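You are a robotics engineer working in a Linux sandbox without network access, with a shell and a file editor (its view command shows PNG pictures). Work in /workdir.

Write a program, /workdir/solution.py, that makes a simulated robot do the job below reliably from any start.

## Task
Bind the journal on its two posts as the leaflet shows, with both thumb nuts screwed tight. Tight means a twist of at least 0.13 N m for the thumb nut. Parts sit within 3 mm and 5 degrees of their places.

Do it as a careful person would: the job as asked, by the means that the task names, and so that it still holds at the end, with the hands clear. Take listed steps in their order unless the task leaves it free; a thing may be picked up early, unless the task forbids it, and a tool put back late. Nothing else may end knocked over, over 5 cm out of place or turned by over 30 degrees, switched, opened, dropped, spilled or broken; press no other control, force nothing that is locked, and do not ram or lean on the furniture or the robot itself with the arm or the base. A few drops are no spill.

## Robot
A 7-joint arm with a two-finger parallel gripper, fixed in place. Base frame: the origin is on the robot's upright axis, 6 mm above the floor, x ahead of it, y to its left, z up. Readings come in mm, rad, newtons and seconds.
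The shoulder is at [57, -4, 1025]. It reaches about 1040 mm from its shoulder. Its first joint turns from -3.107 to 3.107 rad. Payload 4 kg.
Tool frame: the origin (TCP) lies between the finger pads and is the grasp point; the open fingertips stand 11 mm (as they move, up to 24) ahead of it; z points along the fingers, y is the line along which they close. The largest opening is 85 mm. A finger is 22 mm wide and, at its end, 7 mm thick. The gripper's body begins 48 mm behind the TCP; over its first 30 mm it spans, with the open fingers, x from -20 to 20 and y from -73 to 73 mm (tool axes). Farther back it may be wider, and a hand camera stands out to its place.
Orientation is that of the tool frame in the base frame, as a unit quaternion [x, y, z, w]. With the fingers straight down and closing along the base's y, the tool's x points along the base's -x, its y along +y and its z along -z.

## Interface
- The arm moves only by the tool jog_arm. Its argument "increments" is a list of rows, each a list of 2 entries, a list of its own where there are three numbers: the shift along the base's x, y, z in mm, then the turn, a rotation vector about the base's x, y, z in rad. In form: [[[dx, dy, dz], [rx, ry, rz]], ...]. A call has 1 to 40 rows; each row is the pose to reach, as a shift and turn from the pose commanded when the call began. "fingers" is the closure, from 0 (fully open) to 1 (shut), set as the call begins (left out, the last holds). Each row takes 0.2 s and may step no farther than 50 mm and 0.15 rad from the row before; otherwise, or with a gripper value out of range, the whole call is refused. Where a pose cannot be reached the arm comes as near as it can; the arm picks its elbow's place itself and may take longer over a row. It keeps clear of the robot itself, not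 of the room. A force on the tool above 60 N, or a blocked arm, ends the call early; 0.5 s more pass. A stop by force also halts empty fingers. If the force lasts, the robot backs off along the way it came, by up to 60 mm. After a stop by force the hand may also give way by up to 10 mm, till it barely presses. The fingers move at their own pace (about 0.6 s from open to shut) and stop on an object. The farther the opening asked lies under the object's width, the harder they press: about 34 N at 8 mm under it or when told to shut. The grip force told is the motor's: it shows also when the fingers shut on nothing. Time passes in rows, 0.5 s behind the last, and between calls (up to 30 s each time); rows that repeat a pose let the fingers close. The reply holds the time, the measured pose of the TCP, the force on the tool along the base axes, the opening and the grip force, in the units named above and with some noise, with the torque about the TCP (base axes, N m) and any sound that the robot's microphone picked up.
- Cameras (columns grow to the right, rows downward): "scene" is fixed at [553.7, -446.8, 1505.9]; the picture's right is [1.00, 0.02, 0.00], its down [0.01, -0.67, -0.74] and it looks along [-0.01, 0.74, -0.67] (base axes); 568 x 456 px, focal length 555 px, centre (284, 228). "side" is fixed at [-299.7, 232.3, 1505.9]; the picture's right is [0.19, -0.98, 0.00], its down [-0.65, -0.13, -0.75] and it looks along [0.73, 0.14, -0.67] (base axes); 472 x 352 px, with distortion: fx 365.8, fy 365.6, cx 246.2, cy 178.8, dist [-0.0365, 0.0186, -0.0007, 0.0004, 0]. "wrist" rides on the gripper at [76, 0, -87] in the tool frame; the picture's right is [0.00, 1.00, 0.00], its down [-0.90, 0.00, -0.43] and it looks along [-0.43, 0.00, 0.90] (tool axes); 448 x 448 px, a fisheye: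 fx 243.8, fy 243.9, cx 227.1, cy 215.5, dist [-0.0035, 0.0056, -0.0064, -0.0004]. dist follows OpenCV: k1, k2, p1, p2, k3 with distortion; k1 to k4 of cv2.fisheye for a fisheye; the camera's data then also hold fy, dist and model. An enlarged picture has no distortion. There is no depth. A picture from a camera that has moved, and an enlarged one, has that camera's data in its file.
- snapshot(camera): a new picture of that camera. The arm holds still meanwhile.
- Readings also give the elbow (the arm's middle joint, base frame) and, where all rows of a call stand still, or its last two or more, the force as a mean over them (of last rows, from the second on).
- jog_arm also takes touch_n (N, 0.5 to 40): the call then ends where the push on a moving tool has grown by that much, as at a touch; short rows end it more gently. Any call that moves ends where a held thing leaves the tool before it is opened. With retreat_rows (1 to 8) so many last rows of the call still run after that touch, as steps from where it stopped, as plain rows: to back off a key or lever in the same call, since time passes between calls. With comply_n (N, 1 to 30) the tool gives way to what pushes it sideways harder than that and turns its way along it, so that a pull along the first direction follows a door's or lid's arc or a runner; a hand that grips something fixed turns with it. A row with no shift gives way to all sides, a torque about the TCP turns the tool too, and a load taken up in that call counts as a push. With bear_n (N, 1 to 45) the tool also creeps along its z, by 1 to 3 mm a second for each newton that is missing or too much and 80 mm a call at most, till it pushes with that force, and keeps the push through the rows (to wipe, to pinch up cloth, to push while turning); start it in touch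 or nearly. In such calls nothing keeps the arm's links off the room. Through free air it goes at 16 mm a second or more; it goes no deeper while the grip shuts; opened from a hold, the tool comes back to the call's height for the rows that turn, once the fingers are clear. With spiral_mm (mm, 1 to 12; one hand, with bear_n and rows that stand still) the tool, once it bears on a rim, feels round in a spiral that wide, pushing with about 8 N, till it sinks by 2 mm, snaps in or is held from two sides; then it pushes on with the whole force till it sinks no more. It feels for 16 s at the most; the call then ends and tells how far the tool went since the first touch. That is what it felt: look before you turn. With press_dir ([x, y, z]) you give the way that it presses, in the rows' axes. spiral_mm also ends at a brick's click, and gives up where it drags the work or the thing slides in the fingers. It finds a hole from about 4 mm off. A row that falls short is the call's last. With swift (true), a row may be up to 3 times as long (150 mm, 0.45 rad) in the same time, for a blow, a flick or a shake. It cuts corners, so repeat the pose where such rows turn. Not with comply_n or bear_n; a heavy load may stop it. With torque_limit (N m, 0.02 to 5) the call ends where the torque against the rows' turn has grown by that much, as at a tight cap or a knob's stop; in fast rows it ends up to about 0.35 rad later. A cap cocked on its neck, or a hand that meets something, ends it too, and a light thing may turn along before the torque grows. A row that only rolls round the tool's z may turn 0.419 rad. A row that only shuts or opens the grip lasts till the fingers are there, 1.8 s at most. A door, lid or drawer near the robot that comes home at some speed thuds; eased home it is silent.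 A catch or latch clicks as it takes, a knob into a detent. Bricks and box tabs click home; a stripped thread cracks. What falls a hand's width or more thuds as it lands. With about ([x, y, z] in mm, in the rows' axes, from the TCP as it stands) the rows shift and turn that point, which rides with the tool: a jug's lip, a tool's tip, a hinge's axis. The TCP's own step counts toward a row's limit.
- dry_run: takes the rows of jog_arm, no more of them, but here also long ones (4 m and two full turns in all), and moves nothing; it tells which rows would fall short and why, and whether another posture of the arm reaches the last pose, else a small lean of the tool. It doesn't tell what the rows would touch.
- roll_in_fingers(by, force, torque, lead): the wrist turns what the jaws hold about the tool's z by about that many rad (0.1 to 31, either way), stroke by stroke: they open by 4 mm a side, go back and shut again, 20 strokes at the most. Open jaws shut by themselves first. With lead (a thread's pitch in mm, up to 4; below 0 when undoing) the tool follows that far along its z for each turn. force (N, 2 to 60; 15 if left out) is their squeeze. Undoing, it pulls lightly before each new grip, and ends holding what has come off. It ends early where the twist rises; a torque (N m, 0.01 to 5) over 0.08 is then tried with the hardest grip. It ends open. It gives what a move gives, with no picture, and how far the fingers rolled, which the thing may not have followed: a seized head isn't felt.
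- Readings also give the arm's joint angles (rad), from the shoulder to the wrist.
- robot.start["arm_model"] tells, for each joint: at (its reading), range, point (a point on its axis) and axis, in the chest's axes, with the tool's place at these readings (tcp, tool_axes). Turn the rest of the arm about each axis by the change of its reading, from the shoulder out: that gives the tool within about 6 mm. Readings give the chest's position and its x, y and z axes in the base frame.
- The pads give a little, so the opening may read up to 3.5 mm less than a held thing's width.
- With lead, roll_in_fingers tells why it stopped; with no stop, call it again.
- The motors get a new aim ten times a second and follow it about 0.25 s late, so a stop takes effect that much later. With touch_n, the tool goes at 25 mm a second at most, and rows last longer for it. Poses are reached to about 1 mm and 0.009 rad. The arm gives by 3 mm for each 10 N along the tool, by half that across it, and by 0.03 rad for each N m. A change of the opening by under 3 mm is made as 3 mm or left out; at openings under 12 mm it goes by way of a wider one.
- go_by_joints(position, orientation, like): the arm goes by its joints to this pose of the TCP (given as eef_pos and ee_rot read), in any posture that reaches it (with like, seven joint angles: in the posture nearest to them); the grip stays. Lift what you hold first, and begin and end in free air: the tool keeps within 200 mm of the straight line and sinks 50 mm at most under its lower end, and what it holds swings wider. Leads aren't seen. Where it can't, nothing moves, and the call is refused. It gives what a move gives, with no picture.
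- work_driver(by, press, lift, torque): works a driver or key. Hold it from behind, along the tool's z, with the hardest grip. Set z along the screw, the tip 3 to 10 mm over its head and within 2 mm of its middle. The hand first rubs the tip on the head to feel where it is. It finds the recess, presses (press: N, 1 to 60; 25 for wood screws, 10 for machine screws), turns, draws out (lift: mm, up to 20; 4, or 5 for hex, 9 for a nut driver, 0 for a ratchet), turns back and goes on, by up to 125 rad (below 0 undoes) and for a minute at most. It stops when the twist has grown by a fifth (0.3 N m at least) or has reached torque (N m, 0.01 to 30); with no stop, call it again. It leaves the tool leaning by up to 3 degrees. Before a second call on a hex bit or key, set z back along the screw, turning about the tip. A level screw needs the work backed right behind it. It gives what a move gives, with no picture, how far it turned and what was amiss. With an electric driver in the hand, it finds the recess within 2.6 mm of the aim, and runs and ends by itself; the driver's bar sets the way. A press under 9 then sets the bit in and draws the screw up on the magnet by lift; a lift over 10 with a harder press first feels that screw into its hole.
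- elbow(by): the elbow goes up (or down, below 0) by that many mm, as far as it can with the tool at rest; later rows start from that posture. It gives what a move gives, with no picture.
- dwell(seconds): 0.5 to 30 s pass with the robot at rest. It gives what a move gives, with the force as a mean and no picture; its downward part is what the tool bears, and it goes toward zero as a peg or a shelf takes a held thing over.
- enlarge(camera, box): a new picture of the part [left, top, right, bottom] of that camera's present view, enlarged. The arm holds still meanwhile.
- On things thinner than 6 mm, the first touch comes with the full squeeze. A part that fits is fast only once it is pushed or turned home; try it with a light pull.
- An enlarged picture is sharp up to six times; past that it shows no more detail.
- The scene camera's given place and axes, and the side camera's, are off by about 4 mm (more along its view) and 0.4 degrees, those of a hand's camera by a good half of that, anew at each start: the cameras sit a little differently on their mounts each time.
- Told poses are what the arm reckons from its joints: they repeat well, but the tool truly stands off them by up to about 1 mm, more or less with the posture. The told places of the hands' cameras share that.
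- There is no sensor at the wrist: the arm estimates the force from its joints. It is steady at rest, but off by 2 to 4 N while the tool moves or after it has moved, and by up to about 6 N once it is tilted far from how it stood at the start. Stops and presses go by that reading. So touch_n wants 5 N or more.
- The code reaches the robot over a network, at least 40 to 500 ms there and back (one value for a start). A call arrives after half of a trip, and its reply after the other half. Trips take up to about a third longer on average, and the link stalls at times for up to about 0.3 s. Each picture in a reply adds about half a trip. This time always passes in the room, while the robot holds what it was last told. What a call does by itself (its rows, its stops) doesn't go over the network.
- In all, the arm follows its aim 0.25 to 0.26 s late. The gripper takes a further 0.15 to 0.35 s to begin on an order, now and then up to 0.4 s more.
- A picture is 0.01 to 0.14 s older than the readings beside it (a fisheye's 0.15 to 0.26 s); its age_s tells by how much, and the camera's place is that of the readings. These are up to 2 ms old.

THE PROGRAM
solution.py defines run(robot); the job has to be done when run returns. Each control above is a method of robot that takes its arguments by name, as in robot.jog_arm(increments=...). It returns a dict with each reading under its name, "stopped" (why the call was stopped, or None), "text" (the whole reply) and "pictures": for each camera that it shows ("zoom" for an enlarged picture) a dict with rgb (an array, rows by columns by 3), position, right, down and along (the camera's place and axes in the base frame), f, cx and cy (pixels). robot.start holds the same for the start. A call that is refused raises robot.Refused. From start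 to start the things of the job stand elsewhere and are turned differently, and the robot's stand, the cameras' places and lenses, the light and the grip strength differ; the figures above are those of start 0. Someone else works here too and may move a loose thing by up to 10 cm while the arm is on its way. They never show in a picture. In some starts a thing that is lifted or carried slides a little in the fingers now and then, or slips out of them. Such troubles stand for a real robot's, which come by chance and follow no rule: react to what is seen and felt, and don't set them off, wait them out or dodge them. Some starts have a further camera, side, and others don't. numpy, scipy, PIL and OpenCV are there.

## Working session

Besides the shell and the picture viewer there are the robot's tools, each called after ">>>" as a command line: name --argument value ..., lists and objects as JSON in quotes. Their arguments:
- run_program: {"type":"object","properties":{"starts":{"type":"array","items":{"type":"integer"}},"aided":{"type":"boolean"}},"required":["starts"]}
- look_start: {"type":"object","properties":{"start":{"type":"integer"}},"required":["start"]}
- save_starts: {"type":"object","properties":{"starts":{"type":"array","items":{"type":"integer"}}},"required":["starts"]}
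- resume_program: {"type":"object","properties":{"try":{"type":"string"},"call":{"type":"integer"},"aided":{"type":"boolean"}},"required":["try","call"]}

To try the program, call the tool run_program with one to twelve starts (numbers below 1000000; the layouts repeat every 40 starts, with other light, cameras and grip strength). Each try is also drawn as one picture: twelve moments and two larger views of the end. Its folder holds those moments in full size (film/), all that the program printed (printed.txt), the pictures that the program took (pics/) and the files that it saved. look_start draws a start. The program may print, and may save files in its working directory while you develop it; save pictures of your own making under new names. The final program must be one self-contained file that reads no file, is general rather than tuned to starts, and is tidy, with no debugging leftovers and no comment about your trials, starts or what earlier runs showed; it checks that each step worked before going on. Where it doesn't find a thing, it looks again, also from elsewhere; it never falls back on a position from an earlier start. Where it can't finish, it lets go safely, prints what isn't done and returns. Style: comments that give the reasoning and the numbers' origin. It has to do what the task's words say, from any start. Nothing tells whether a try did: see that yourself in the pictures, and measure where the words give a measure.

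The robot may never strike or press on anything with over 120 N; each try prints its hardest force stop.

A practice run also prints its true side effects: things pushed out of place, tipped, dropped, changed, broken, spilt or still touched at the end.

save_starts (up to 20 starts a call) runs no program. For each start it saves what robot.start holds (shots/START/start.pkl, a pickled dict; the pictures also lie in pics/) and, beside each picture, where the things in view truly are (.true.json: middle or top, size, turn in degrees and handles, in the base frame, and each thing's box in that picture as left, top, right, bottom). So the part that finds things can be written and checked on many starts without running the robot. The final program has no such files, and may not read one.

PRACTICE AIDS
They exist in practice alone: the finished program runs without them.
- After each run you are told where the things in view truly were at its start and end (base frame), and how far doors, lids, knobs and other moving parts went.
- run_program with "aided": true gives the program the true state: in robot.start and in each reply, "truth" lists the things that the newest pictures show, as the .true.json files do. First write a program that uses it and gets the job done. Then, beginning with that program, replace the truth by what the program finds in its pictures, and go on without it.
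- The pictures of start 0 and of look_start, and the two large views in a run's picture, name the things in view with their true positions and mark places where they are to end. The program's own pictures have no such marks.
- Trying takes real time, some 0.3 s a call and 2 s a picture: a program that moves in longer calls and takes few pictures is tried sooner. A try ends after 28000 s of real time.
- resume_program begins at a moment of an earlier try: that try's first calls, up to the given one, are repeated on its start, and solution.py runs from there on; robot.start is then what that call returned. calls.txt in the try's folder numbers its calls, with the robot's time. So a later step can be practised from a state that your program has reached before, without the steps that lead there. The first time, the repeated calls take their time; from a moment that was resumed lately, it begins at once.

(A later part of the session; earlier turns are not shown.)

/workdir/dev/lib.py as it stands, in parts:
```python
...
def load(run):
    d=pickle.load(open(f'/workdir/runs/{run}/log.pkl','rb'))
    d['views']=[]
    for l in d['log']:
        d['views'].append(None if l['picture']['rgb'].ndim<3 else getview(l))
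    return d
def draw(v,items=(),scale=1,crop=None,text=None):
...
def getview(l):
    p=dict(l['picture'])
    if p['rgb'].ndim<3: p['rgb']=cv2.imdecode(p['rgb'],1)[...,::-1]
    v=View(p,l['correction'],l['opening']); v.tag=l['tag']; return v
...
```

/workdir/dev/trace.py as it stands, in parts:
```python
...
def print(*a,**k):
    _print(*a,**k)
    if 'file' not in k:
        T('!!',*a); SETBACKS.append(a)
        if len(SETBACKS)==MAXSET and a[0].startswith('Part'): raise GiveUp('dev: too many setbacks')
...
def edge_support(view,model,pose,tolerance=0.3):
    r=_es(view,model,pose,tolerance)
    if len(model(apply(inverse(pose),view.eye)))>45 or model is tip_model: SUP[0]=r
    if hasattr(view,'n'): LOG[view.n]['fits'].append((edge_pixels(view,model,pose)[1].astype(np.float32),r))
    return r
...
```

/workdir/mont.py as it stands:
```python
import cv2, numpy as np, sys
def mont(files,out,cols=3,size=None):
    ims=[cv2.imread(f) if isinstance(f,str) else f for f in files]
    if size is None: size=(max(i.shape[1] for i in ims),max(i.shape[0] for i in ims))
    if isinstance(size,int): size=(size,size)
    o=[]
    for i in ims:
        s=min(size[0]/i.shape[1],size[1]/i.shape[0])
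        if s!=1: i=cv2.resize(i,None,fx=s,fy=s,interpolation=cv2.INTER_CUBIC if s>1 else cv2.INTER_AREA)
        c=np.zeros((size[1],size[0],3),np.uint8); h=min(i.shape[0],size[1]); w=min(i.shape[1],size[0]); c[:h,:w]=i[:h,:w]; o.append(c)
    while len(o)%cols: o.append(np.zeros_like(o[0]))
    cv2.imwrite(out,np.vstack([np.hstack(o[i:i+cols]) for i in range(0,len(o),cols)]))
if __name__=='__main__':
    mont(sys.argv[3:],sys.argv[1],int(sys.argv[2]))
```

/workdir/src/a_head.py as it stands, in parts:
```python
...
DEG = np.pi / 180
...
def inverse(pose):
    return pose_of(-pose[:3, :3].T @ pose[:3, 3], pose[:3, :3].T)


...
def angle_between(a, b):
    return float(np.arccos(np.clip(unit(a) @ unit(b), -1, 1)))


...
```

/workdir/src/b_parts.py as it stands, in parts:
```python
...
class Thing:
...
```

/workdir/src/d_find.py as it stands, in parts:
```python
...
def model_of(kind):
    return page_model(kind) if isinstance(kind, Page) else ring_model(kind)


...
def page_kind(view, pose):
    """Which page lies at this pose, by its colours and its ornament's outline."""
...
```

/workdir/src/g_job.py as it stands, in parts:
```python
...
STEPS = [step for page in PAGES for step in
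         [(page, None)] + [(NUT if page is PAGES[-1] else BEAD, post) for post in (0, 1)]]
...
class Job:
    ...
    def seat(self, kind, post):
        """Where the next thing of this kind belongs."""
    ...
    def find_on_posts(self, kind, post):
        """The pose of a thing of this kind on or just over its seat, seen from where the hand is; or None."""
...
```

```bash
cd /workdir && cut -c1-260 runs/020_start10/trace.txt | sed -n 1,200p
```

```text
find_board[c17 v7 1.3s] (array([565.17, 300.51, 761.68]), -45.4, array([ 0.58, -0.58,  0.38]))
find_rings[c45 v34 7.2s] hints nut [ 185.4 -172.3   -6.7] y-90 t47.5 e32; bead [255.8 175.2  -8.6] y-0 t82.6 e17
find_rings[c66 v53 7.9s] hints bead [-252.5  177.6   -8.5] y-179 t82.1 e21
look_closely[c70 v54 0.3s] thumb nut [ 183.2 -171.    -6.8] y-90 t46.1 e44 sup0.16 
survey[c70 v54 19.4s] False 10 beads 2 nuts: pink [ 309.3 -104.5    4.6] y145 t0.7 e0; teal [316.8  89.1   3.5] y6 t0.4 e0; bead [106.4 104.2   5. ] y0 t0.2 e66; bead [106.2  34.2   5. ] y-0 t0.1 e61; bead [156.3  34.2   5. ] y-0 t0.1 e60; bead [232.6  87.3   
take_stock[c70 v54 19.4s] 10 beads 2 nuts 6 pages
plan_grasp[c70 v54 0.4s] [325.7  84.8  30.4] y66 t21.0 held [-9.34 -9.99 25.16] sk20.7 direct True
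look_closely[c74 v55 0.1s] teal page [315.7  87.8   3.9] y6 t0.9 e0 sup0.26 
plan_grasp[c74 v55 0.3s] [324.3  83.6  30.9] y66 t21.0 held [ -9.34 -10.06  25.16] sk20.7 direct True
measure_load[c79 v56 0.0s] [-9.96 -9.77 24.89] sk21.1 sup0.97 part [315.2  87.6  33.1] y6 t0.9 F[-0.4 -0.2 -1.4]
pick[c79 v56 1.0s] open 36.9 q[-0.58  0.62  0.04]
find_tips[c82 v58 0.1s] True [-35.38 -41.56 -35.11  42.76] sup0.80 
measure_load[c83 v59 0.0s] [-9.53 -9.86 24.36] sk21.9 sup0.93 part [-106.   -21.2   95.6] y-0 t0.9 F[ 0.4 -0.9 -0.5]
measure_load[c85 v60 0.0s] [-9.86 -9.99 24.65] sk21.7 sup0.99 part [ 0.1  0.3 87.5] y-1 t0.7 F[-0.8 -0.9 -0.6]
measure_load[c87 v61 0.0s] [-9.13 -9.5  23.46] sk22.4 sup0.86 part [ 0.8  0.4 78.6] y-0 t0.9 F[-1.3  0.8 -0.7]
  call 88 jog_arm {'touch_n': 6} eef_pos: [567.8, 291.1, 862.0] | contact_force: [-1.1, 0.0, 0.4] | moment: [-0.16, -0.22, -0.04] | opening: 36.9 | stopped in row 5: TOUCH
measure_load[c89 v62 0.0s] [-8.82 -9.02 21.54] sk23.9 sup0.88 part [ 0.6 -0.3 77.1] y-0 t2.0 F[-1.1  0.   0.4]
  call 90 jog_arm {'touch_n': 6} eef_pos: [567.3, 291.0, 861.5] | contact_force: [-1.9, -0.7, -0.6] | moment: [0.12, -0.47, 0.22] | opening: 36.9 | stopped in row 4: TOUCH
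measure_load[c91 v63 0.0s] [-8.9  -9.29 21.48] sk26.6 sup0.87 part [ 0.3  0.3 76.7] y-0 t2.4 F[-1.9 -0.7 -0.6]
measure_load[c93 v64 0.0s] [-9.   -9.   21.71] sk26.4 sup0.87 part [-0.2  0.7 69.2] y-0 t0.1 F[-1.3  0.6 -0.4]
  call 94 jog_arm {'touch_n': 8.0} eef_pos: [566.4, 291.6, 796.4] | contact_force: [-0.9, -0.8, 0.0] | moment: [0.07, -0.3, 0.11] | opening: 36.9 | stopped in row 9: TOUCH
!! Part 1: the teal page can't be threaded in this grip.
measure_load[c98 v65 0.0s] [-10.44 -10.03  23.92] sk27.8 sup0.97 part [ -1.1   1.2 113.3] y-0 t1.3 F[ 0.4  0.9 -0.1]
plan_spot[c98 v65 0.5s] [  -6.7 -142.9   29.5] y-29 t27.8
set_down[c102 v65 0.6s] [   0.8 -134.8    5. ] y-89 t0.1
find_on_posts[c106 v66 0.0s] [-0.7  0.8  5.9] y0 t1.8 sup0.65
add[c106 v66 2.2s] ==== 1 teal page done at 128 s, wall 184
plan_grasp[c106 v66 0.6s] None
plan_grasp[c106 v66 0.6s] None
plan_grasp[c106 v66 0.2s] [206.2 -36.   25.9] y30 t0.0 held [-0.    0.   20.88] sk0.0 direct True
look_closely[c109 v67 0.1s] spacer bead [205.3 -36.1   5. ] y-0 t0.1 e61 sup0.65 
plan_grasp[c109 v67 0.2s] [205.3 -36.1  25.9] y30 t0.1 held [ 0.   -0.   20.89] sk0.0 direct True
measure_load[c114 v68 0.0s] [ 0.21 -0.52 19.63] sk0.7 sup0.96 part [204.8 -35.5  36.1] y-0 t0.6 F[-0.3 -1.4  0.4]
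pick[c114 v68 1.8s] open 17.3 q[-0.02  1.01 -0.48]
find_tips[c116 v69 0.0s] True [-37.14 -39.63] sup1.00 
measure_load[c117 v70 0.0s] [ 0.15 -0.28 20.01] sk1.1 sup0.93 part [-84.6 -91.4  97.2] y15 t1.3 F[ 0.  -1.4  0.4]
measure_load[c119 v71 0.0s] [ 0.44 -0.39 19.74] sk1.7 sup0.89 part [-36.9 -40.1  89.2] y15 t0.5 F[-1.2 -0.4  0.4]
measure_load[c121 v72 0.0s] [ 0.33 -0.33 19.77] sk1.5 sup0.96 part [-37.  -39.3  79.3] y15 t0.2 F[ 0.3 -2.  -1.7]
measure_load[c123 v73 0.0s] [ 0.03  0.18 19.77] sk1.6 sup0.87 part [-36.8 -39.7  71.2] y15 t0.4 F[-0.8 -0.6  0. ]
find_on_posts[c127 v74 0.0s] [-36.9 -39.   10.7] y-0 t0.5 sup0.92
add[c127 v74 2.2s] ==== 2 spacer bead done at 156 s, wall 224
plan_grasp[c127 v74 0.6s] None
plan_grasp[c127 v74 0.6s] None
plan_grasp[c127 v74 0.2s] [233.4  87.8  27.9] y30 t14.0 held [-6.39  0.01 21.93] sk13.9 direct True
look_closely[c129 v75 0.1s] spacer bead [232.5  86.7   5. ] y-0 t0.1 e58 sup0.92 
plan_grasp[c129 v75 0.3s] [233.1  87.3  27.8] y45 t14.0 held [-6.39 -0.   21.93] sk14.0 direct True
measure_load[c134 v76 0.0s] [-6.27 -0.3  20.78] sk15.0 sup0.80 part [232.1  86.6  36.6] y-0 t1.3 F[ 0.2 -1.3 -0.8]
pick[c134 v76 1.9s] open 17.7 q[ 0.    0.69 -0.33]
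find_tips[c136 v77 0.0s] True [-36.74  44.44] sup1.00 
measure_load[c137 v78 0.0s] [-5.98 -0.01 20.42] sk15.2 sup0.93 part [-50.5   1.7  98.2] y30 t0.5 F[-0.4 -0.8  0.3]
measure_load[c139 v79 0.0s] [-6.17 -0.2  20.09] sk15.2 sup0.91 part [-37.1  44.9  90. ] y30 t0.3 F[-0.9  0.  -0.5]
measure_load[c141 v80 0.0s] [-5.76 -0.17 20.36] sk15.2 sup0.85 part [-36.2  44.9  78.8] y30 t0.3 F[-0.9  0.   0.4]
  call 142 jog_arm {'touch_n': 6} eef_pos: [571.0, 358.0, 860.9] | contact_force: [-1.0, -0.3, -0.1] | moment: [0.19, -0.25, 0.1] | opening: 17.7 | stopped in row 6: TOUCH
measure_load[c143 v81 0.0s] [-6.11 -0.   20.3 ] sk15.2 sup0.91 part [-37.3  44.1  78. ] y30 t0.2 F[-1.  -0.3 -0.1]
measure_load[c145 v82 0.0s] [-5.96  0.06 20.29] sk15.2 sup0.84 part [-36.1  44.2  71. ] y30 t0.1 F[-0.4  0.2  1.5]
find_on_posts[c149 v83 0.0s] [-36.1  44.8  11.1] y0 t0.5 sup0.83
add[c149 v83 2.4s] ==== 3 spacer bead done at 184 s, wall 262
plan_grasp[c149 v83 0.4s] [ 180.9 -179.    12.1] y98 t12.8 held [ 5.29 -0.33 19.93] sk38.1 direct False
look_closely[c152 v84 0.5s] thumb nut [ 182.9 -171.4   -6.8] y-90 t46.4 e38 sup0.83 
plan_grasp[c152 v84 0.4s] [ 180.6 -179.4   12.1] y98 t12.9 held [ 5.29 -0.33 19.93] sk38.4 direct False
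measure_load[c157 v85 0.0s] [ 4.44 -0.17 20.  ] sk37.9 sup0.82 part [ 183.1 -172.    23.3] y-90 t45.6 F[-1.9 -0.4 -0.9]
pick[c157 v85 1.6s] open 20.7 q[-0.2   1.85  0.43]
plan_spot[c157 v85 0.1s] [  91.5 -102.8   28.9] y60 t20.0
set_down[c162 v85 0.2s] [  89.6 -105.1    5. ] y-0 t0.0
plan_grasp[c162 v85 1.1s] [  92.2 -103.6   25.8] y30 t0.0 held [-3.    0.   20.77] sk0.0 direct False
look_closely[c164 v86 0.1s] thumb nut [  91.  -103.9    5. ] y0 t0.2 e60 sup0.82 
plan_grasp[c164 v86 1.5s] [  93.6 -102.4   25.8] y30 t0.2 held [-3.01 -0.   20.77] sk0.0 direct False
measure_load[c169 v87 0.0s] [-2.48 -0.36 21.33] sk0.8 sup0.98 part [  91.4 -103.5   34.5] y0 t0.7 F[-0.9  0.8 -0.5]
pick[c169 v87 2.9s] open 21.3 q[ 0.02  1.54 -0.57]
plan_spot[c169 v87 0.1s] [ 107.5 -105.3   27. ] y0 t0.0
set_down[c173 v87 0.2s] [ 105.3 -105.3    5. ] y-0 t0.0
plan_grasp[c173 v87 0.1s] [ 105.3 -105.3   25.8] y15 t0.0 held [ 0.    0.   20.77] sk0.0 direct True
look_closely[c175 v88 0.1s] thumb nut [ 105.5 -105.2    5. ] y0 t0.2 e59 sup0.98 
plan_grasp[c175 v88 0.2s] [ 105.4 -105.3   25.8] y15 t0.2 held [-0.01 -0.   20.78] sk0.0 direct True
measure_load[c180 v89 0.0s] [-0.41 -0.18 20.53] sk0.8 sup1.00 part [ 105.  -105.1   35. ] y0 t0.6 F[-0.5 -0.6  0.2]
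pick[c180 v89 0.6s] open 21.7 q[ 0.07  1.53 -0.76]
find_tips[c182 v90 0.0s] True [-37.31 -39.6 ] sup1.00 
measure_load[c183 v91 0.0s] [ 0.21  0.16 20.88] sk0.9 sup0.98 part [-99.9 -75.6  97.2] y15 t0.2 F[-1.   0.3 -0.1]
measure_load[c185 v92 0.0s] [-0.09 -0.24 20.63] sk0.9 sup0.98 part [-37.3 -39.6  89.5] y15 t0.2 F[-0.1  1.   0.5]
  call 186 jog_arm {'touch_n': 6} eef_pos: [511.0, 298.8, 863.1] | contact_force: [-1.6, -0.4, 1.3] | moment: [0.1, -0.1, 0.22] | opening: 21.7 | stopped in row 9: TOUCH
measure_load[c187 v93 0.0s] [-0.08 -0.18 20.93] sk1.6 sup0.98 part [-37.2 -39.7  80.5] y15 t0.9 F[-1.6 -0.4  1.3]
  call 188 roll_in_fingers {'by': 3, 'lead': 0.8, 'torque': 0.2} eef_pos: [511.0, 298.6, 862.8] | contact_force: [-1.8, -0.9, 1.3] | mean force: [-1.85, -1.03, 1.25] | moment: [0.0, -0.35, 0.12] | opening: 32.9 | fingers rolled: 3.002 | strokes: 3
find_on_posts[c189 v94 0.0s] [-36.8 -40.1  80.3] y0 t0.3 sup0.99
add[c190 v94 5.8s] ==== 4 thumb nut done at 257 s, wall 376
wall 378 s
```

View /workdir/start0/pics/000_scene.png

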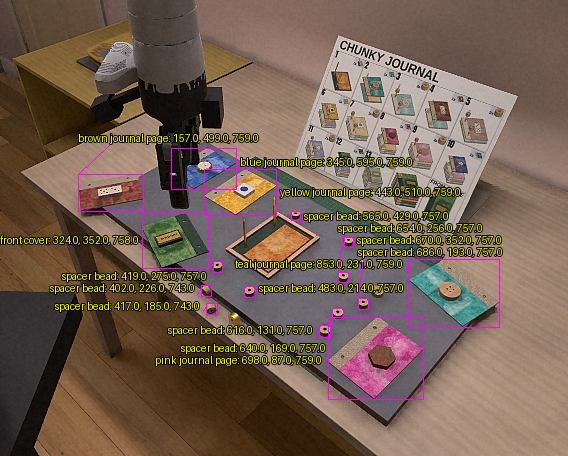

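```bash
cd /workdir && cat dev/p1.py dev/p2.py; grep '^survey' runs/020_start10/trace.txt; cat dev/mock.py
```

```text
from dev.lib import *
import pickle
def job(start,run):
    class R: pass
    R.start=pickle.load(open(f'/workdir/shots/{start}/start.pkl','rb'))
    j=Job(R); j.board=pickle.load(open(f'/workdir/runs/{run}/log.pkl','rb'))['B']
    j.tips=apply(j.board,at_height(HOLES,POST_HEIGHT)); return j
if __name__=='__main__':
  for st,kind,p,n in ((5,NUT,[270.1,183.8,-13],17),(6,BEAD,[228.4,203.4,-13],14)):
    j=job(st,f'018_start{st}')
    for k,post in STEPS[:n]: j.bound.append(Thing(k,j.seat(k,post)))
    th=Thing(kind,j.board@pose_of(p)); j.loose=[th]
    print(np.linalg.norm((th.pose[:3,3]-j.arm.shoulder)[:2]), j.arm.upper_arm,j.arm.forearm,j.arm.hand)
    terrain=Terrain(j.board,j.bound,2.5); k=0
    for cost, axes, offset, width, middle, line in sorted(grasp_options(th), key=lambda option: option[0]):
        tool = pose_of(middle - axes @ [offset, 0, fingertip_z(width) - 6], axes)
        if j.arm.posture(tool) is None: continue
        s=j.arm.strain(shifted(tool,Z*LOOK)); c=terrain.hand_clearance(tool,width)
        tool = shifted(tool, Z * max(0.0, GAP - c))
        if k<3 or (k<2000 and k%250==0): print(round(cost,1),s,round(c,1),pad_overlap(tool,width,middle,line),(inverse(j.board)@tool)[:3,2])
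        k+=1
    try: print(j.plan_grasp(th,1,j.board)[2])
    except Setback as e: print(e)
from dev.p1 import *
j=job(5,'018_start5')
j.check_grip=lambda:None; j.find_tips=lambda p:True
j.travel=lambda p: print('   lookout',(inverse(j.board)@p)[:3,3],'eye',(inverse(j.board)@p@CAMERA_MOUNT)[:3,3])
for k,post in STEPS:
    for yaw in (0,90,180) if post is None else (0,):
        th=Thing(k,j.board@pose_of([200,0,3 if post is None else 5],turn(Z*yaw*DEG))); j.loose=[th]
        t=time.time(); g=j.plan_grasp(th,post,j.board); j.load=g.load; j.arm.aim=g.tool
        print(k.name,post,yaw,g.direct,g.load.held[:3,3],round(heading(g.load.held)/DEG),'%.1f'%j.plan_threading(g.load,post,j.posts_terrain(post),g.tool)[0],'%.1fs'%(time.time()-t),end=''); j.carry_to_posts(post)
    j.bound.append(Thing(k,j.seat(k,post)))
survey[c70 v54 19.4s] False 10 beads 2 nuts: pink [ 309.3 -104.5    4.6] y145 t0.7 e0; teal [316.8  89.1   3.5] y6 t0.4 e0; bead [106.4 104.2   5. ] y0 t0.2 e66; bead [106.2  34.2   5. ] y-0 t0.1 e61; bead [156.3  34.2   5. ] y-0 t0.1 e60; bead [232.6  87.3   5. ] y-0 t0.2 e61; bead [  85.8 -137.     5. ] y-0 t0.1 e61; bead [212.3   7.2   5. ] y-0 t0.1 e59; nut [200.  -98.1   5. ] y0 t0.0 e45; bead [206.2 -36.    5. ] y-0 t0.0 e52; bead [134. -74.   5.] y-0 t0.1 e53; bead [  35.8 -169.8  -13. ] y0 t0.0 e58; bead [  81.9 -176.   -13. ] y0 t0.0 e64; front [-136.2  -66.9    1.7] y-97 t1.9 e0; brown [-325.7 -138.9    2.8] y-93 t1.6 e0; blue [-299.4   78.4    2.8] y1 t0.8 e0; yellow [-169.1   78.4    2.7] y2 t0.4 e0; nut [ 183.2 -171.    -6.8] y-90 t46.1 e44
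"""A crude stand-in for the robot (painter's renderer, no physics), to smoke-test solution.py."""
import sys,os,pickle,importlib.util,numpy as np,cv2
from scipy.spatial.transform import Rotation as R
os.makedirs('/tmp/mock',exist_ok=True); os.chdir('/tmp/mock')
spec=importlib.util.spec_from_file_location('S','/workdir/solution.py'); S=importlib.util.module_from_spec(spec); sys.modules['S']=S; spec.loader.exec_module(S)
from S import *
def prism(pose,o,z0,z1,col,decals=()):
    return pose,o,z0,z1,np.array(col,float),decals
class Mock:
    class Refused(Exception): pass
    def __init__(s,things,events={},start=5):
        s.start=pickle.load(open(f'/workdir/shots/{start}/start.pkl','rb')); s.B=pickle.load(open(f'/workdir/runs/018_start{start}/log.pkl','rb'))['B']
        s.arm=Arm(s); s.pose=s.arm.pose.copy(); s.q=s.arm.joints; s.open=85.; s.held=None; s.t=0
        s.things=[Thing(k,s.B@p) for k,p in things]; s.events=dict(events); s.picks=0; s.since=0; s.seated=[]
    def reply(s,stopped=None):
        q=s.arm.posture(s.pose); s.q=s.q if q is None else q
        return {'eef_pos':s.pose[:3,3],'ee_rot':R.from_matrix(s.pose[:3,:3]).as_quat(),'joint angles':s.q,'opening':s.open,'contact_force':[0,0,0],'moment':[0,0,0],'gripper_force':0,'stopped':stopped,'text':str(stopped),'time_s':s.t}
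    def go_by_joints(s,**k): return s.reply()
    def local(s,t): return inverse(s.B)@t.pose
    def on_post(s,t):
        p=s.local(t); h=apply(p,at_height(HOLES,0))[0] if isinstance(t.kind,Page) else p[:3,3]
        return np.linalg.norm(h[:2]-HOLES,axis=1).min()<2.5
    def jog_arm(s,increments,fingers=None,touch_n=None):
        assert 1<=len(increments)<=40; base=s.pose.copy(); last=base; s.t+=1+.2*len(increments); s.since+=1
        if fingers is not None:
            w=85*(1-fingers)
            if s.held and w>s.open:
                t=s.held[0]; s.held=None; p=s.local(t); n=sum(isinstance(x.kind,Page) for x in s.seated)
                if s.on_post(t):
                    if t.kind is not NUT: p[2,3]=6+13*n if isinstance(t.kind,Page) else 13*n-2; s.seated.append(t)
                else:
                    p=level(p if p[2,2]>0 else nudged(p,[0,0,0,np.pi,0,0])) if abs(p[2,2])>.5 else p; p[2,3]=3 if isinstance(t.kind,Page) else 5 if abs(p[2,2])>.5 else t.kind.radius
                t.pose=s.B@p
            if not s.held:
                for t in s.things:
                    p=inverse(s.pose)@t.pose
                    pts=apply(p,at_height(t.kind.ornament,6)) if isinstance(t.kind,Page) else apply(p,body_points(t.kind)); c=pts.mean(0); wd=np.ptp(pts[:,1])
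                    if abs(c[0])<13 and abs(c[1])<6 and 10<c[2]<28 and w<wd<s.open: s.held=t,p; w=wd; s.picks+=1; s.since=0
                s.open=w
        for d,r in increments:
            new=pose_of(base[:3,3]+d,turn(r)@base[:3,:3])
            if np.linalg.norm((new-last)[:3,3])>50 or np.linalg.norm(turn_vector(new[:3,:3]@last[:3,:3].T))>0.15: raise s.Refused('step')
            s.pose=last=new
            if s.held:
                t=s.held[0]; t.pose=s.pose@s.held[1]
                if t.kind is NUT and s.on_post(t) and touch_n and s.local(t)[2,3]<81.5:
                    s.pose=shifted(s.pose,Z*(81.5-s.local(t)[2,3])); t.pose=s.pose@s.held[1]; return s.reply('touch')
        n=len(S.JOB[0].bound)+1; ev=s.events.get(n)
        if ev and s.held and s.since==ev[0]:
            s.held[0].pose=s.B@ev[1]; del s.events[n]; s.held=None; s.open=0; return s.reply('the held thing left the tool')
        return s.reply()
    def roll_in_fingers(s,by,lead,torque):
        s.held=None; s.open=32; s.t+=60
        t=min(s.things,key=lambda t:np.linalg.norm((t.pose-s.pose)[:3,3])); p=s.local(t); p[2,3]=max(76,p[2,3]-min(by,16)/7); t.pose=s.B@p
        return s.reply('the twist at the wrist rose to the torque asked for' if p[2,3]<=76 else None)
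    def enlarge(s,camera,box):
        L=s.start['pictures']['wrist']; c=(np.array(box[:2])+box[2:])/2-[L['cx'],L['cy']]; th=np.linalg.norm(c)/L['f']
        cam=s.pose@CAMERA_MOUNT@pose_of(rotation=turn(swing(Z,[*(unit(c)*np.sin(th)),np.cos(th)]))); f=224/np.tan(min(1.0,(box[2]-box[0])/2/L['f']))
        im=np.full((896,896,3),(190,165,110),np.uint8); ic=inverse(cam); B=s.B
        def poly(P,col):
            P=apply(ic,P); out=[]
            for a,b in zip(P,np.roll(P,-1,0)):
                if a[2]>20: out.append(a)
                if (a[2]>20)!=(b[2]>20): out.append(a+(b-a)*(20-a[2])/(b[2]-a[2]))
            if len(out)>2: P=np.array(out); cv2.fillPoly(im,[np.round((P[:,:2]/P[:,2:]*2*f+447.5)*8).astype(np.int32)],tuple(map(float,col)),shift=3)
        items=[prism(B,BOARD,-18,0,(110,110,110)),prism(B,JIG,0,10,(215,170,140),[(SHEET,10,(45,60,45)),(PANEL,PANEL_Z,(210,135,75))])]; rest=[]
        for t in s.things:
            if isinstance(t.kind,Page):
                rest+=[prism(t.pose,SHEET,-3,0,(170,160,120),[(PRINT,0,t.kind.colours[0])]+[(polygon(3.2,16,h),0,(40,40,40)) for h in HOLES]),prism(t.pose,t.kind.ornament,0,t.kind.height-BEVEL,t.kind.colours[1])]
            else:
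                p=t.pose if apply(inverse(t.pose),cam[:3,3])[2]>0 else nudged(t.pose,[0,0,0,np.pi,0,0])
                rest.append(prism(p,polygon(t.kind.radius,24),-5,5,(205,160,110) if t.kind is BEAD else (220,180,40),[(polygon(t.kind.bore,16),5,(40,30,20))]))
        for h in HOLES:
            rest+=[prism(B,polygon(POST_RADIUS,12,h),z,min(z+3,79.6),(150,90,40)) for z in range(3,80,3)]+[prism(B,polygon(TIP_RADIUS,12,h),79.6,81,(250,190,100))]
        for pose,o,z0,z1,col,decals in items+sorted(rest,key=lambda i:apply(i[0],[*i[1].mean(0),i[3]])[2]):
            lo,hi=apply(pose,at_height(o,z0)),apply(pose,at_height(o,z1))
            if apply(ic,hi)[:,2].max()<20: continue
            for i in range(len(o)): poly([lo[i-1],lo[i],hi[i],hi[i-1]],col*.45)
            poly(hi,col)
            for oo,z,cc in decals: poly(apply(pose,at_height(oo,z)),cc)
        rgb=(cv2.GaussianBlur(cv2.resize(im,(448,448),interpolation=cv2.INTER_AREA),(0,0),.7)+np.random.randn(448,448,3)).clip(0,255).astype(np.uint8)
        return {'text':'','pictures':{'zoom':dict(rgb=rgb,position=cam[:3,3],right=cam[:3,0],down=cam[:3,1],along=cam[:3,2],f=f,cx=224,cy=224)}}
def P(x,y,z,yaw=0,tilt=0): return pose_of([x,y,z],turn(Z*yaw*DEG)@turn(Y*tilt*DEG))
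things=[(k,P(*p)) for k,p in zip(PAGES,[(311,93,3,84),(-320,-84,3,-2),(-170,76,3,2),(328,-77,3,181),(-300,76,3,1),(-200,-80,3,-67)])]
things+=[(BEAD,P(*p)) for p in [(180,-41,5),(106,-143,5),(147,-156,5),(172,0,5),(216,-68,5),(106,8,5),(210,-121,8.85,30,90),(105,105,5),(-81,-152,5),(43,-185,-9.15,50,90)]]+[(NUT,P(161,40,5)),(NUT,P(270,184,-13))]
events={} if len(sys.argv)<2 else eval(sys.argv[1])
S.MAXSET=99; S.MAXTIME=1e9
m=Mock(things,events); S.run(m)
print(m.t,[(t.kind.name.split()[0],round(float(m.local(t)[2,3]))) for t in m.things if m.on_post(t)])
```

```bash
cd /workdir && for s in 9 11 13; do echo == $s; grep -E '^(!!|add|survey|find_rings|look_closely|take_stock|find_board)' runs/020_start$s/trace.txt | cut -c1-200; done
```

```text
== 9
find_board[c17 v7 1.3s] (array([595.97,  -9.56, 752.83]), -87.2, array([-0.6 , -1.8 , -0.62]))
find_rings[c42 v31 7.3s] hints bead [ 159.8 -180.2   -9.1] y129 t90.0 e22; bead [253.4 178.2  -9.1] y3 t89.9 e15; bead [253.2 198.2  -9.1] y3 t89.9 e13
find_rings[c66 v53 8.2s] hints bead [-252.7  195.5   -9.1] y177 t89.9 e12
look_closely[c68 v54 0.3s] spacer bead [ 159.3 -180.9   -9.1] y-54 t89.9 e39 sup0.16 
survey[c68 v54 21.4s] False 10 beads 2 nuts: pink [319.8 -99.    2.3] y33 t0.1 e0; teal [385.4 131.4   1.6] y73 t12.8 e0; bead [105.2 106.4   5. ] y-0 t0.2 e63; bead [91.3 48.2  5. ] y0 t0.2 e58; bead
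take_stock[c68 v54 21.4s] 10 beads 2 nuts 6 pages
look_closely[c71 v55 0.1s] teal page [383.7 131.5   3.2] y73 t13.1 e0 sup0.19 
look_closely[c83 v57 0.1s] teal page [330.8  45.1   3.2] y87 t0.3 e50 sup0.44 
add[c107 v68 3.1s] ==== 1 teal page done at 152 s, wall 198
look_closely[c110 v69 0.3s] spacer bead [ 159.6 -180.7   -9.1] y-52 t90.0 e38 sup0.92 
look_closely[c122 v71 0.1s] spacer bead [ 209.5 -100.5    5. ] y-0 t0.1 e58 sup0.89 
add[c142 v79 2.3s] ==== 2 spacer bead done at 206 s, wall 258
look_closely[c144 v80 0.1s] spacer bead [ -57.1 -193.4  -13. ] y-0 t0.1 e54 sup0.85 
add[c175 v95 1.5s] ==== 3 spacer bead done at 248 s, wall 338
== 11
find_board[c16 v7 1.3s] (array([460.86, 293.14, 749.3 ]), -48.0, array([-0.45, -0.3 , -3.81]))
find_rings[c40 v29 7.9s] hints nut [  74.9 -171.9   -6.6] y-120 t48.6 e35; bead [ 178.1 -171.5   -9.1] y99 t90.0 e25; bead [ 228.7 -170.5   -9.1] y88 t90.0 e20; nut [253.4 193.   -7.3] y3 t89.9 e13
find_rings[c64 v51 10.5s] hints nut [  74.6 -170.8   -6.8] y-120 t46.1 e34; bead [-253.3  178.    -9.1] y178 t89.9 e19
look_closely[c67 v52 0.4s] spacer bead [ 175.3 -171.5   -9.1] y98 t90.0 e29 sup0.60 
look_closely[c70 v54 2.6s] spacer bead [ 228.7 -170.5   -9.1] y88 t90.0 e20 sup0.60 NOT THERE
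look_closely[c74 v55 0.3s] spacer bead [ 227.7 -170.    -9.1] y87 t89.8 e45 sup0.60 
look_closely[c78 v57 1.4s] spacer bead [-235.5  189.9   -9.1] y91 t90.0 e27 sup0.60 
look_closely[c83 v59 0.4s] spacer bead [241.3 178.  -13. ] y-0 t0.2 e62 sup0.60 
survey[c83 v59 27.8s] False 11 beads 1 nuts: pink [352.8 -70.1   4.4] y168 t0.6 e0; teal [372. 108.   4.] y27 t0.1 e0; bead [105.7 104.5   5. ] y-0 t0.2 e65; bead [240.  131.7   5. ] y-0 t0.2 e64; bea
find_rings[c117 v92 16.7s] hints nut [  74.9 -172.    -6.6] y-90 t48.5 e35; bead [ 178.  -171.6   -9.1] y99 t90.0 e22; bead [ 228.8 -170.5   -9.1] y88 t90.0 e21; bead [254.1 176.6  -9.1] y1 t89.9 e14
find_rings[c155 v128 22.0s] hints nut [  74.8 -170.6   -6.8] y-90 t46.0 e35; bead [-254.3  177.6   -8.5] y-179 t81.9 e19; bead [-364.5  -50.5   10.7] y68 t89.9 e14; bead [-214.4  127.4    8.9] y-179 t
find_rings[c190 v162 22.4s] hints bead [  65.9 -160.4    9.9] y-90 t48.0 e16; bead [-253.7  204.9   -8.6] y-179 t82.8 e15; nut [-108.9  -59.1   10.7] y24 t89.9 e18; bead [-252.8  170.5   -9.1] y180 t8
find_rings[c228 v199 18.7s] hints bead [ 176.1 -172.    -9.1] y-82 t90.0 e27; bead [ 228.1 -170.6   -9.1] y87 t90.0 e18; bead [373.7 177.3  12.7] y-61 t90.0 e12; bead [253.6 203.5  -9.1] y2 t89.9 e14;
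look_closely[c231 v200 0.5s] spacer bead [ 175.7 -171.3   -9.1] y98 t90.0 e31 sup0.62 
look_closely[c234 v202 2.8s] spacer bead [ 228.8 -170.5   -9.1] y88 t90.0 e21 sup0.62 NOT THERE
look_closely[c238 v203 0.3s] spacer bead [ 227.3 -170.2   -9.1] y87 t89.8 e45 sup0.62 
look_closely[c242 v205 1.6s] spacer bead [-254.3  177.6   -8.5] y-179 t81.9 e19 sup0.62 NOT THERE
look_closely[c247 v207 1.6s] spacer bead [-254.3  177.6   -8.5] y-179 t81.9 e19 sup0.62 NOT THERE
look_closely[c252 v209 1.5s] thumb nut [-57.6  65.6  14.8] y0 t71.1 e18 sup0.62 NOT THERE
look_closely[c255 v211 2.8s] thumb nut [-108.9  -59.1   10.7] y24 t89.9 e18 sup0.62 NOT THERE
look_closely[c260 v213 2.8s] thumb nut [-108.9  -59.1   10.7] y24 t89.9 e18 sup0.62 NOT THERE
look_closely[c266 v215 2.8s] spacer bead [-134.6  138.2    8.9] y92 t89.9 e15 sup0.62 NOT THERE
survey[c266 v215 111.2s] True 10 beads 1 nuts: pink [352.8 -70.1   4. ] y168 t0.6 e0; teal [372.1 108.1   3.8] y27 t0.1 e0; bead [105.7 104.5   5. ] y-0 t0.2 e65; bead [ -38.6 -152.7    5. ] y-0 t0.2 
take_stock[c266 v215 139.0s] 10 beads 1 nuts 6 pages
look_closely[c269 v216 0.1s] front cover [-147.9 -119.5    3.1] y-66 t0.2 e0 sup0.88 
add[c293 v227 1.1s] ==== 1 front cover done at 368 s, wall 493
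look_closely[c296 v228 0.5s] spacer bead [ 175.4 -171.4   -9.1] y99 t90.0 e35 sup0.92 
look_closely[c308 v230 0.1s] spacer bead [222.5 -68.3   5. ] y-0 t0.1 e61 sup1.00 
add[c326 v237 2.4s] ==== 2 spacer bead done at 414 s, wall 541
look_closely[c328 v238 0.5s] spacer bead [ 228.2 -170.5   -9.1] y87 t89.9 e30 sup0.91 
look_closely[c340 v240 0.1s] spacer bead [239.4 -85.    5. ] y-0 t0.1 e59 sup0.88 
add[c358 v247 2.4s] ==== 3 spacer bead done at 457 s, wall 589
== 13
find_board[c18 v7 1.3s] (array([362.51, 377.5 , 751.66]), -39.9, array([-1.6 , -0.68,  2.07]))
find_rings[c43 v31 7.4s] hints nut [ 168.1 -163.5   -7.3] y90 t89.9 e15; bead [254.1 178.   -8.5] y-1 t81.9 e20
find_rings[c68 v54 10.3s] hints bead [-249.9  162.     8.9] y178 t89.9 e21; nut [-251.6  190.7   -7.3] y178 t89.9 e14
look_closely[c71 v56 2.6s] spacer bead [-249.9  162.     8.9] y178 t89.9 e21 sup0.14 NOT THERE
look_closely[c76 v58 2.5s] spacer bead [-249.9  162.     8.9] y178 t89.9 e21 sup0.14 NOT THERE
look_closely[c79 v60 1.4s] spacer bead [254.1 178.   -8.5] y-1 t81.9 e20 sup0.14 NOT THERE
look_closely[c84 v62 1.5s] spacer bead [254.1 178.   -8.5] y-1 t81.9 e20 sup0.14 NOT THERE
look_closely[c88 v64 2.7s] thumb nut [ 168.1 -163.5   -7.3] y90 t89.9 e15 sup0.14 NOT THERE
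look_closely[c92 v65 0.5s] spacer bead [ 168.  -163.5   -9.1] y91 t89.8 e46 sup0.14 
survey[c92 v65 33.3s] False 10 beads 2 nuts: pink [393.6 -52.8   1.2] y111 t11.7 e0; teal [392.7 119.5   1.1] y-119 t11.3 e0; bead [105.2 107.    5. ] y0 t0.2 e66; bead [105.2  36.9   5. ] y0 t0.1 e64
take_stock[c92 v65 33.3s] 10 beads 2 nuts 6 pages
look_closely[c95 v66 0.1s] pink page [394.4 -50.6   1.3] y111 t11.8 e0 sup0.32 
add[c120 v77 1.1s] ==== 1 pink page done at 157 s, wall 212
look_closely[c123 v78 0.1s] spacer bead [  -1.6 -158.2    5. ] y-0 t0.2 e59 sup0.93 
look_closely[c125 v79 0.1s] spacer bead [  -1.1 -158.     5. ] y-0 t0.1 e61 sup0.93 
look_closely[c127 v80 0.1s] spacer bead [  -1.  -157.7    5. ] y-0 t0.1 e55 sup0.93 
add[c151 v91 2.1s] ==== 2 spacer bead done at 192 s, wall 268
look_closely[c153 v92 0.1s] spacer bead [  81.2 -136.7    5. ] y-0 t0.2 e60 sup0.89 
add[c171 v99 1.2s] ==== 3 spacer bead done at 215 s, wall 298
```

```bash
cd /workdir && python3 dev/lib.py 020_start11 52,54,55,56,57,58,59,228,238,200 5 300; grep '^survey' runs/020_start11/trace.txt
```

```text
survey[c83 v59 27.8s] False 11 beads 1 nuts: pink [352.8 -70.1   4.4] y168 t0.6 e0; teal [372. 108.   4.] y27 t0.1 e0; bead [105.7 104.5   5. ] y-0 t0.2 e65; bead [240.  131.7   5. ] y-0 t0.2 e64; bead [251.9  21.5   5. ] y0 t0.2 e59; bead [105.6  34.4   5. ] y-0 t0.1 e61; bead [ -38.6 -152.7    5. ] y-0 t0.3 e62; bead [174.6 -71.7   5. ] y-0 t0.1 e47; bead [241.1 178.9 -13. ] y-0 t0.3 e56; bead [148.6 -26.6   5. ] y-0 t0.1 e56; nut [228.9  83.5   5. ] y0 t0.0 e61; brown [-356.1 -118.4    2.1] y157 t0.8 e0; blue [-300.6   77.5    3.8] y1 t0.5 e0; yellow [-170.5   77.9    3.2] y2 t0.2 e0; front [-147.4 -119.6    4.3] y-66 t1.7 e0; bead [ 175.3 -171.5   -9.1] y98 t90.0 e29; bead [ 227.7 -170.    -9.1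] y87 t89.8 e45; bead [-235.5  189.9   -9.1] y91 t90.0 e27
survey[c266 v215 111.2s] True 10 beads 1 nuts: pink [352.8 -70.1   4. ] y168 t0.6 e0; teal [372.1 108.1   3.8] y27 t0.1 e0; bead [105.7 104.5   5. ] y-0 t0.2 e65; bead [ -38.6 -152.7    5. ] y-0 t0.2 e62; bead [240.1 131.5   5. ] y-0 t0.2 e64; bead [105.6  34.4   5. ] y-0 t0.1 e60; bead [148.7 -26.8   5. ] y-0 t0.1 e58; bead [251.9  21.3   5. ] y0 t0.2 e59; nut [229.   83.4   5. ] y0 t0.1 e61; bead [174.6 -71.8   5. ] y-0 t0.1 e47; bead [241.1 178.7 -13. ] y-0 t0.3 e56; brown [-356.4 -118.1    1.8] y157 t0.8 e0; blue [-300.6   77.6    4.6] y1 t0.7 e0; yellow [-170.5   78.1    3.3] y2 t0.2 e0; front [-147.3 -119.4    4.7] y-66 t2.1 e0; bead [ 175.7 -171.3   -9.1] y98 t90.0 e31; bead [ 227.3 -170.2   -9.1] y87 t89.8 e45
```

View /tmp/a.png

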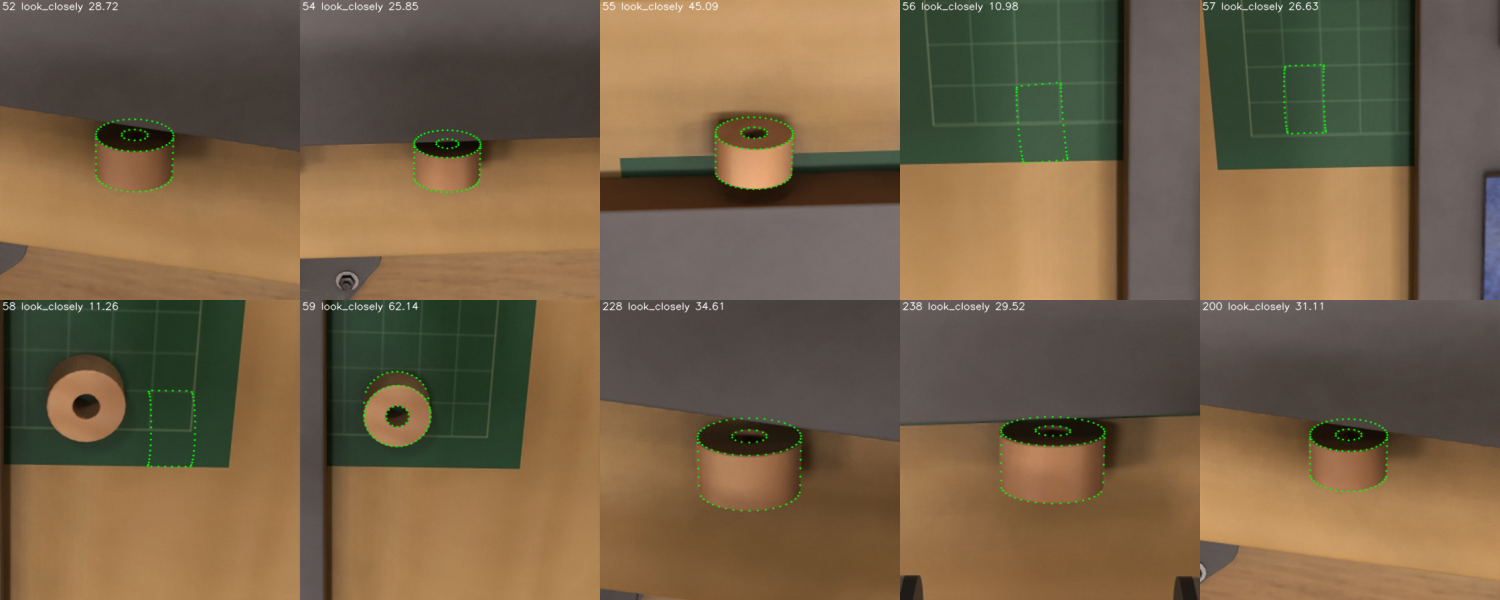

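```bash
cd /workdir && ls -la runs/0{18,19,20}_*/log.pkl; python3 - <<'E'
import sys; sys.path.insert(0,'/workdir')
from dev.lib import *
import collections
for s in (2,5,6,7):
    try: d=load(f'018_start{s}')
    except Exception as e: print(e); continue
    print(collections.Counter(l['tag'] for l in d['log']))
E
grep -h -E '^(check_seat|seated|find_on_posts|check_)' runs/018_start{2,7}/trace.txt | cut -c1-120 | head -50
```

```text
-rw-r--r-- 1 agent agent  8915808 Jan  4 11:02 runs/018_start2/log.pkl
-rw-r--r-- 1 agent agent 15412694 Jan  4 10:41 runs/018_start5/log.pkl
-rw-r--r-- 1 agent agent 17643706 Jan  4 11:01 runs/018_start6/log.pkl
-rw-r--r-- 1 agent agent 13195056 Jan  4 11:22 runs/018_start7/log.pkl
-rw-r--r-- 1 agent agent   131935 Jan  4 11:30 runs/019_start0/log.pkl
-rw-r--r-- 1 agent agent   155316 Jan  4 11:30 runs/019_start10/log.pkl
-rw-r--r-- 1 agent agent   133823 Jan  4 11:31 runs/019_start11/log.pkl
-rw-r--r-- 1 agent agent   141510 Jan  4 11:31 runs/019_start12/log.pkl
-rw-r--r-- 1 agent agent   153215 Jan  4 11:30 runs/019_start13/log.pkl
-rw-r--r-- 1 agent agent   121335 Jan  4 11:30 runs/019_start9/log.pkl
-rw-r--r-- 1 agent agent  7532467 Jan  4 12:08 runs/020_start0/log.pkl
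-rw-r--r-- 1 agent agent  5588203 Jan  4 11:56 runs/020_start10/log.pkl
-rw-r--r-- 1 agent agent 12375350 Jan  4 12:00 runs/020_start11/log.pkl
-rw-r--r-- 1 agent agent 13181170 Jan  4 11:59 runs/020_start12/log.pkl
-rw-r--r-- 1 agent agent  6218500 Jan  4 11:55 runs/020_start13/log.pkl
-rw-r--r-- 1 agent agent  4525911 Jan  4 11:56 runs/020_start9/log.pkl
Counter({'add/measure_load': 54, 'survey/find_rings': 33, 'add/find_tips': 24, 'add/is_seated': 20, 'pick/look_closely': 19, 'add/survey': 16, 'find_board': 8, 'survey/find_pages': 7, 'pass_step/find_tips': 7, 'add': 6, 'pass_step/measure_load': 4})
Counter({'survey/find_rings': 88, 'add/measure_load': 65, 'add/survey': 32, 'add/find_tips': 26, 'add/is_seated': 23, 'pick/look_closely': 19, 'pass_step/find_tips': 12, 'survey/find_pages': 10, 'find_board': 8, 'pass_step/measure_load': 7, 'add': 3})
Counter({'survey/find_rings': 93, 'add/measure_load': 54, 'add/survey': 32, 'add/find_tips': 24, 'add/is_seated': 23, 'pick/look_closely': 21, 'survey/find_pages': 14, 'find_board': 8, 'pass_step/measure_load': 8, 'pass_step/find_tips': 8, 'add': 4})
Counter({'add/measure_load': 65, 'survey/find_rings': 27, 'add/find_tips': 26, 'pass_step/find_tips': 23, 'pick/look_closely': 18, 'add/is_seated': 18, 'pass_step/measure_load': 16, 'find_board': 8, 'add/survey': 8, 'survey/find_pages': 8, 'add': 6})
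```

```bash
cd /workdir && cat > dev/q1.py <<'E'
from dev.p1 import *
ims=[]
for st,run in [(s,f'018_start{s}') for s in (2,5,6,7)]+[(10,'020_start10'),(12,'020_start12')]:
    d=load(run); j=job(st,run)
    for i,l in enumerate(d['log']):
        if not ('is_seated' in l['tag'] or 'find_on_posts' in l['tag']) : continue
        n=l['step']; kind,post=STEPS[n]
        if run[:3]=='020' and n: continue
        j.bound=[]
        for k,p in STEPS[:n]: j.bound.append(Thing(k,j.seat(k,p)))
        v=getview(l); j.arm.picture=lambda p:v
        pose=j.find_on_posts(kind,post)
        if pose is None: print(run,i,kind.name,None); continue
        e=inverse(j.seat(kind,post))@pose
        if isinstance(kind,Page): print(run,i,kind.name,e[:3,3],'tilt %.1f'%(angle_between(e[:3,2],Z)/DEG),'sup %.2f'%edge_support(v,model_of(kind),pose,.4),page_kind(v,pose).name); ims.append(draw(v,[(model_of(kind),pose)]))
        else: print('   %.1f'%e[2,3],end='')
mont.mont(ims[:6]+ims[-4:],'/tmp/a.png',5,300)
E
python3 -m dev.q1
```

```text
018_start2 57 teal page [ 0.76  0.19 -0.08] tilt 0.2 sup 0.89 teal page
   0.2   0.2018_start2 84 brown page [-0.24 -0.55 -0.65] tilt 0.5 sup 0.92 brown page
   0.3   0.3018_start2 106 yellow page [ 0.13 -0.96 -0.23] tilt 0.3 sup 0.82 yellow page
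   0.1   0.2018_start2 125 pink page [-0.65 -2.33  1.39] tilt 0.8 sup 0.75 pink page
   0.2   0.1018_start2 145 blue page [ 0.17 -1.05 -0.74] tilt 0.3 sup 0.80 blue page
   0.2   -0.1018_start2 164 front cover [ 0.09 -1.48 -1.19] tilt 0.3 sup 0.87 front cover
   -1.6018_start2 174 thumb nut None
018_start2 175 thumb nut None
   -0.5018_start5 64 teal page [-0.24  0.02  0.4 ] tilt 0.0 sup 0.93 teal page
   0.4   0.3018_start5 85 brown page [0.16 0.86 0.16] tilt 0.2 sup 0.93 brown page
   0.3   0.3018_start5 114 yellow page [-0.36 -0.04  1.48] tilt 1.1 sup 0.76 yellow page
   0.3   0.3018_start5 131 pink page None
018_start5 132 pink page None
018_start5 177 pink page [-0.23  0.02  0.2 ] tilt 0.2 sup 0.82 pink page
   0.3   0.3018_start5 198 blue page [-0.14  0.55 -0.26] tilt 0.1 sup 0.92 blue page
018_start5 205 spacer bead None
018_start5 206 spacer bead None
   0.3   0.2018_start5 257 front cover [-0.27  1.55 -0.55] tilt 0.2 sup 0.77 front cover
   -1.2018_start5 268 thumb nut None
018_start5 269 thumb nut None
018_start6 58 teal page [-0.35  0.28  0.24] tilt 0.1 sup 0.93 teal page
   0.3   0.3018_start6 79 brown page [0.09 1.23 0.04] tilt 0.4 sup 0.86 brown page
   0.4   0.4018_start6 100 yellow page [-0.18  1.59  0.5 ] tilt 0.1 sup 0.83 yellow page
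018_start6 102 spacer bead None
018_start6 103 spacer bead None
   0.1   0.1018_start6 162 pink page [-0.65  1.07  0.68] tilt 0.3 sup 0.86 pink page
018_start6 164 spacer bead None
018_start6 165 spacer bead None
   0.2   0.2018_start6 219 blue page [-0.23  2.07  0.06] tilt 0.3 sup 0.88 blue page
   0.4018_start6 231 spacer bead None
018_start6 232 spacer bead None
   0.5018_start6 273 front cover [-0.19  2.09 -0.44] tilt 0.1 sup 0.76 front cover
   -0.7018_start7 66 teal page [0.31 0.28 0.25] tilt 0.7 sup 0.95 teal page
   0.4   0.3018_start7 88 brown page [1.11 0.32 0.54] tilt 0.4 sup 0.90 brown page
   0.4   0.4018_start7 108 yellow page [ 0.79 -0.85  0.78] tilt 0.3 sup 0.75 yellow page
   0.3   0.4018_start7 135 pink page [ 0.81 -0.19  0.6 ] tilt 0.5 sup 0.83 pink page
   0.4   0.5018_start7 156 blue page [ 1.14 -1.03  0.09] tilt 0.2 sup 0.95 blue page
   0.6   0.5018_start7 204 front cover [ 1.12 -0.02  0.03] tilt 0.0 sup 0.85 front cover
   -1.1   -0.8020_start10 66 teal page [-0.7   0.75 -0.03] tilt 1.9 sup 0.68 brown page
020_start12 224 teal page [-0.07 -0.09 -0.65] tilt 2.5 sup 0.66 brown page
```

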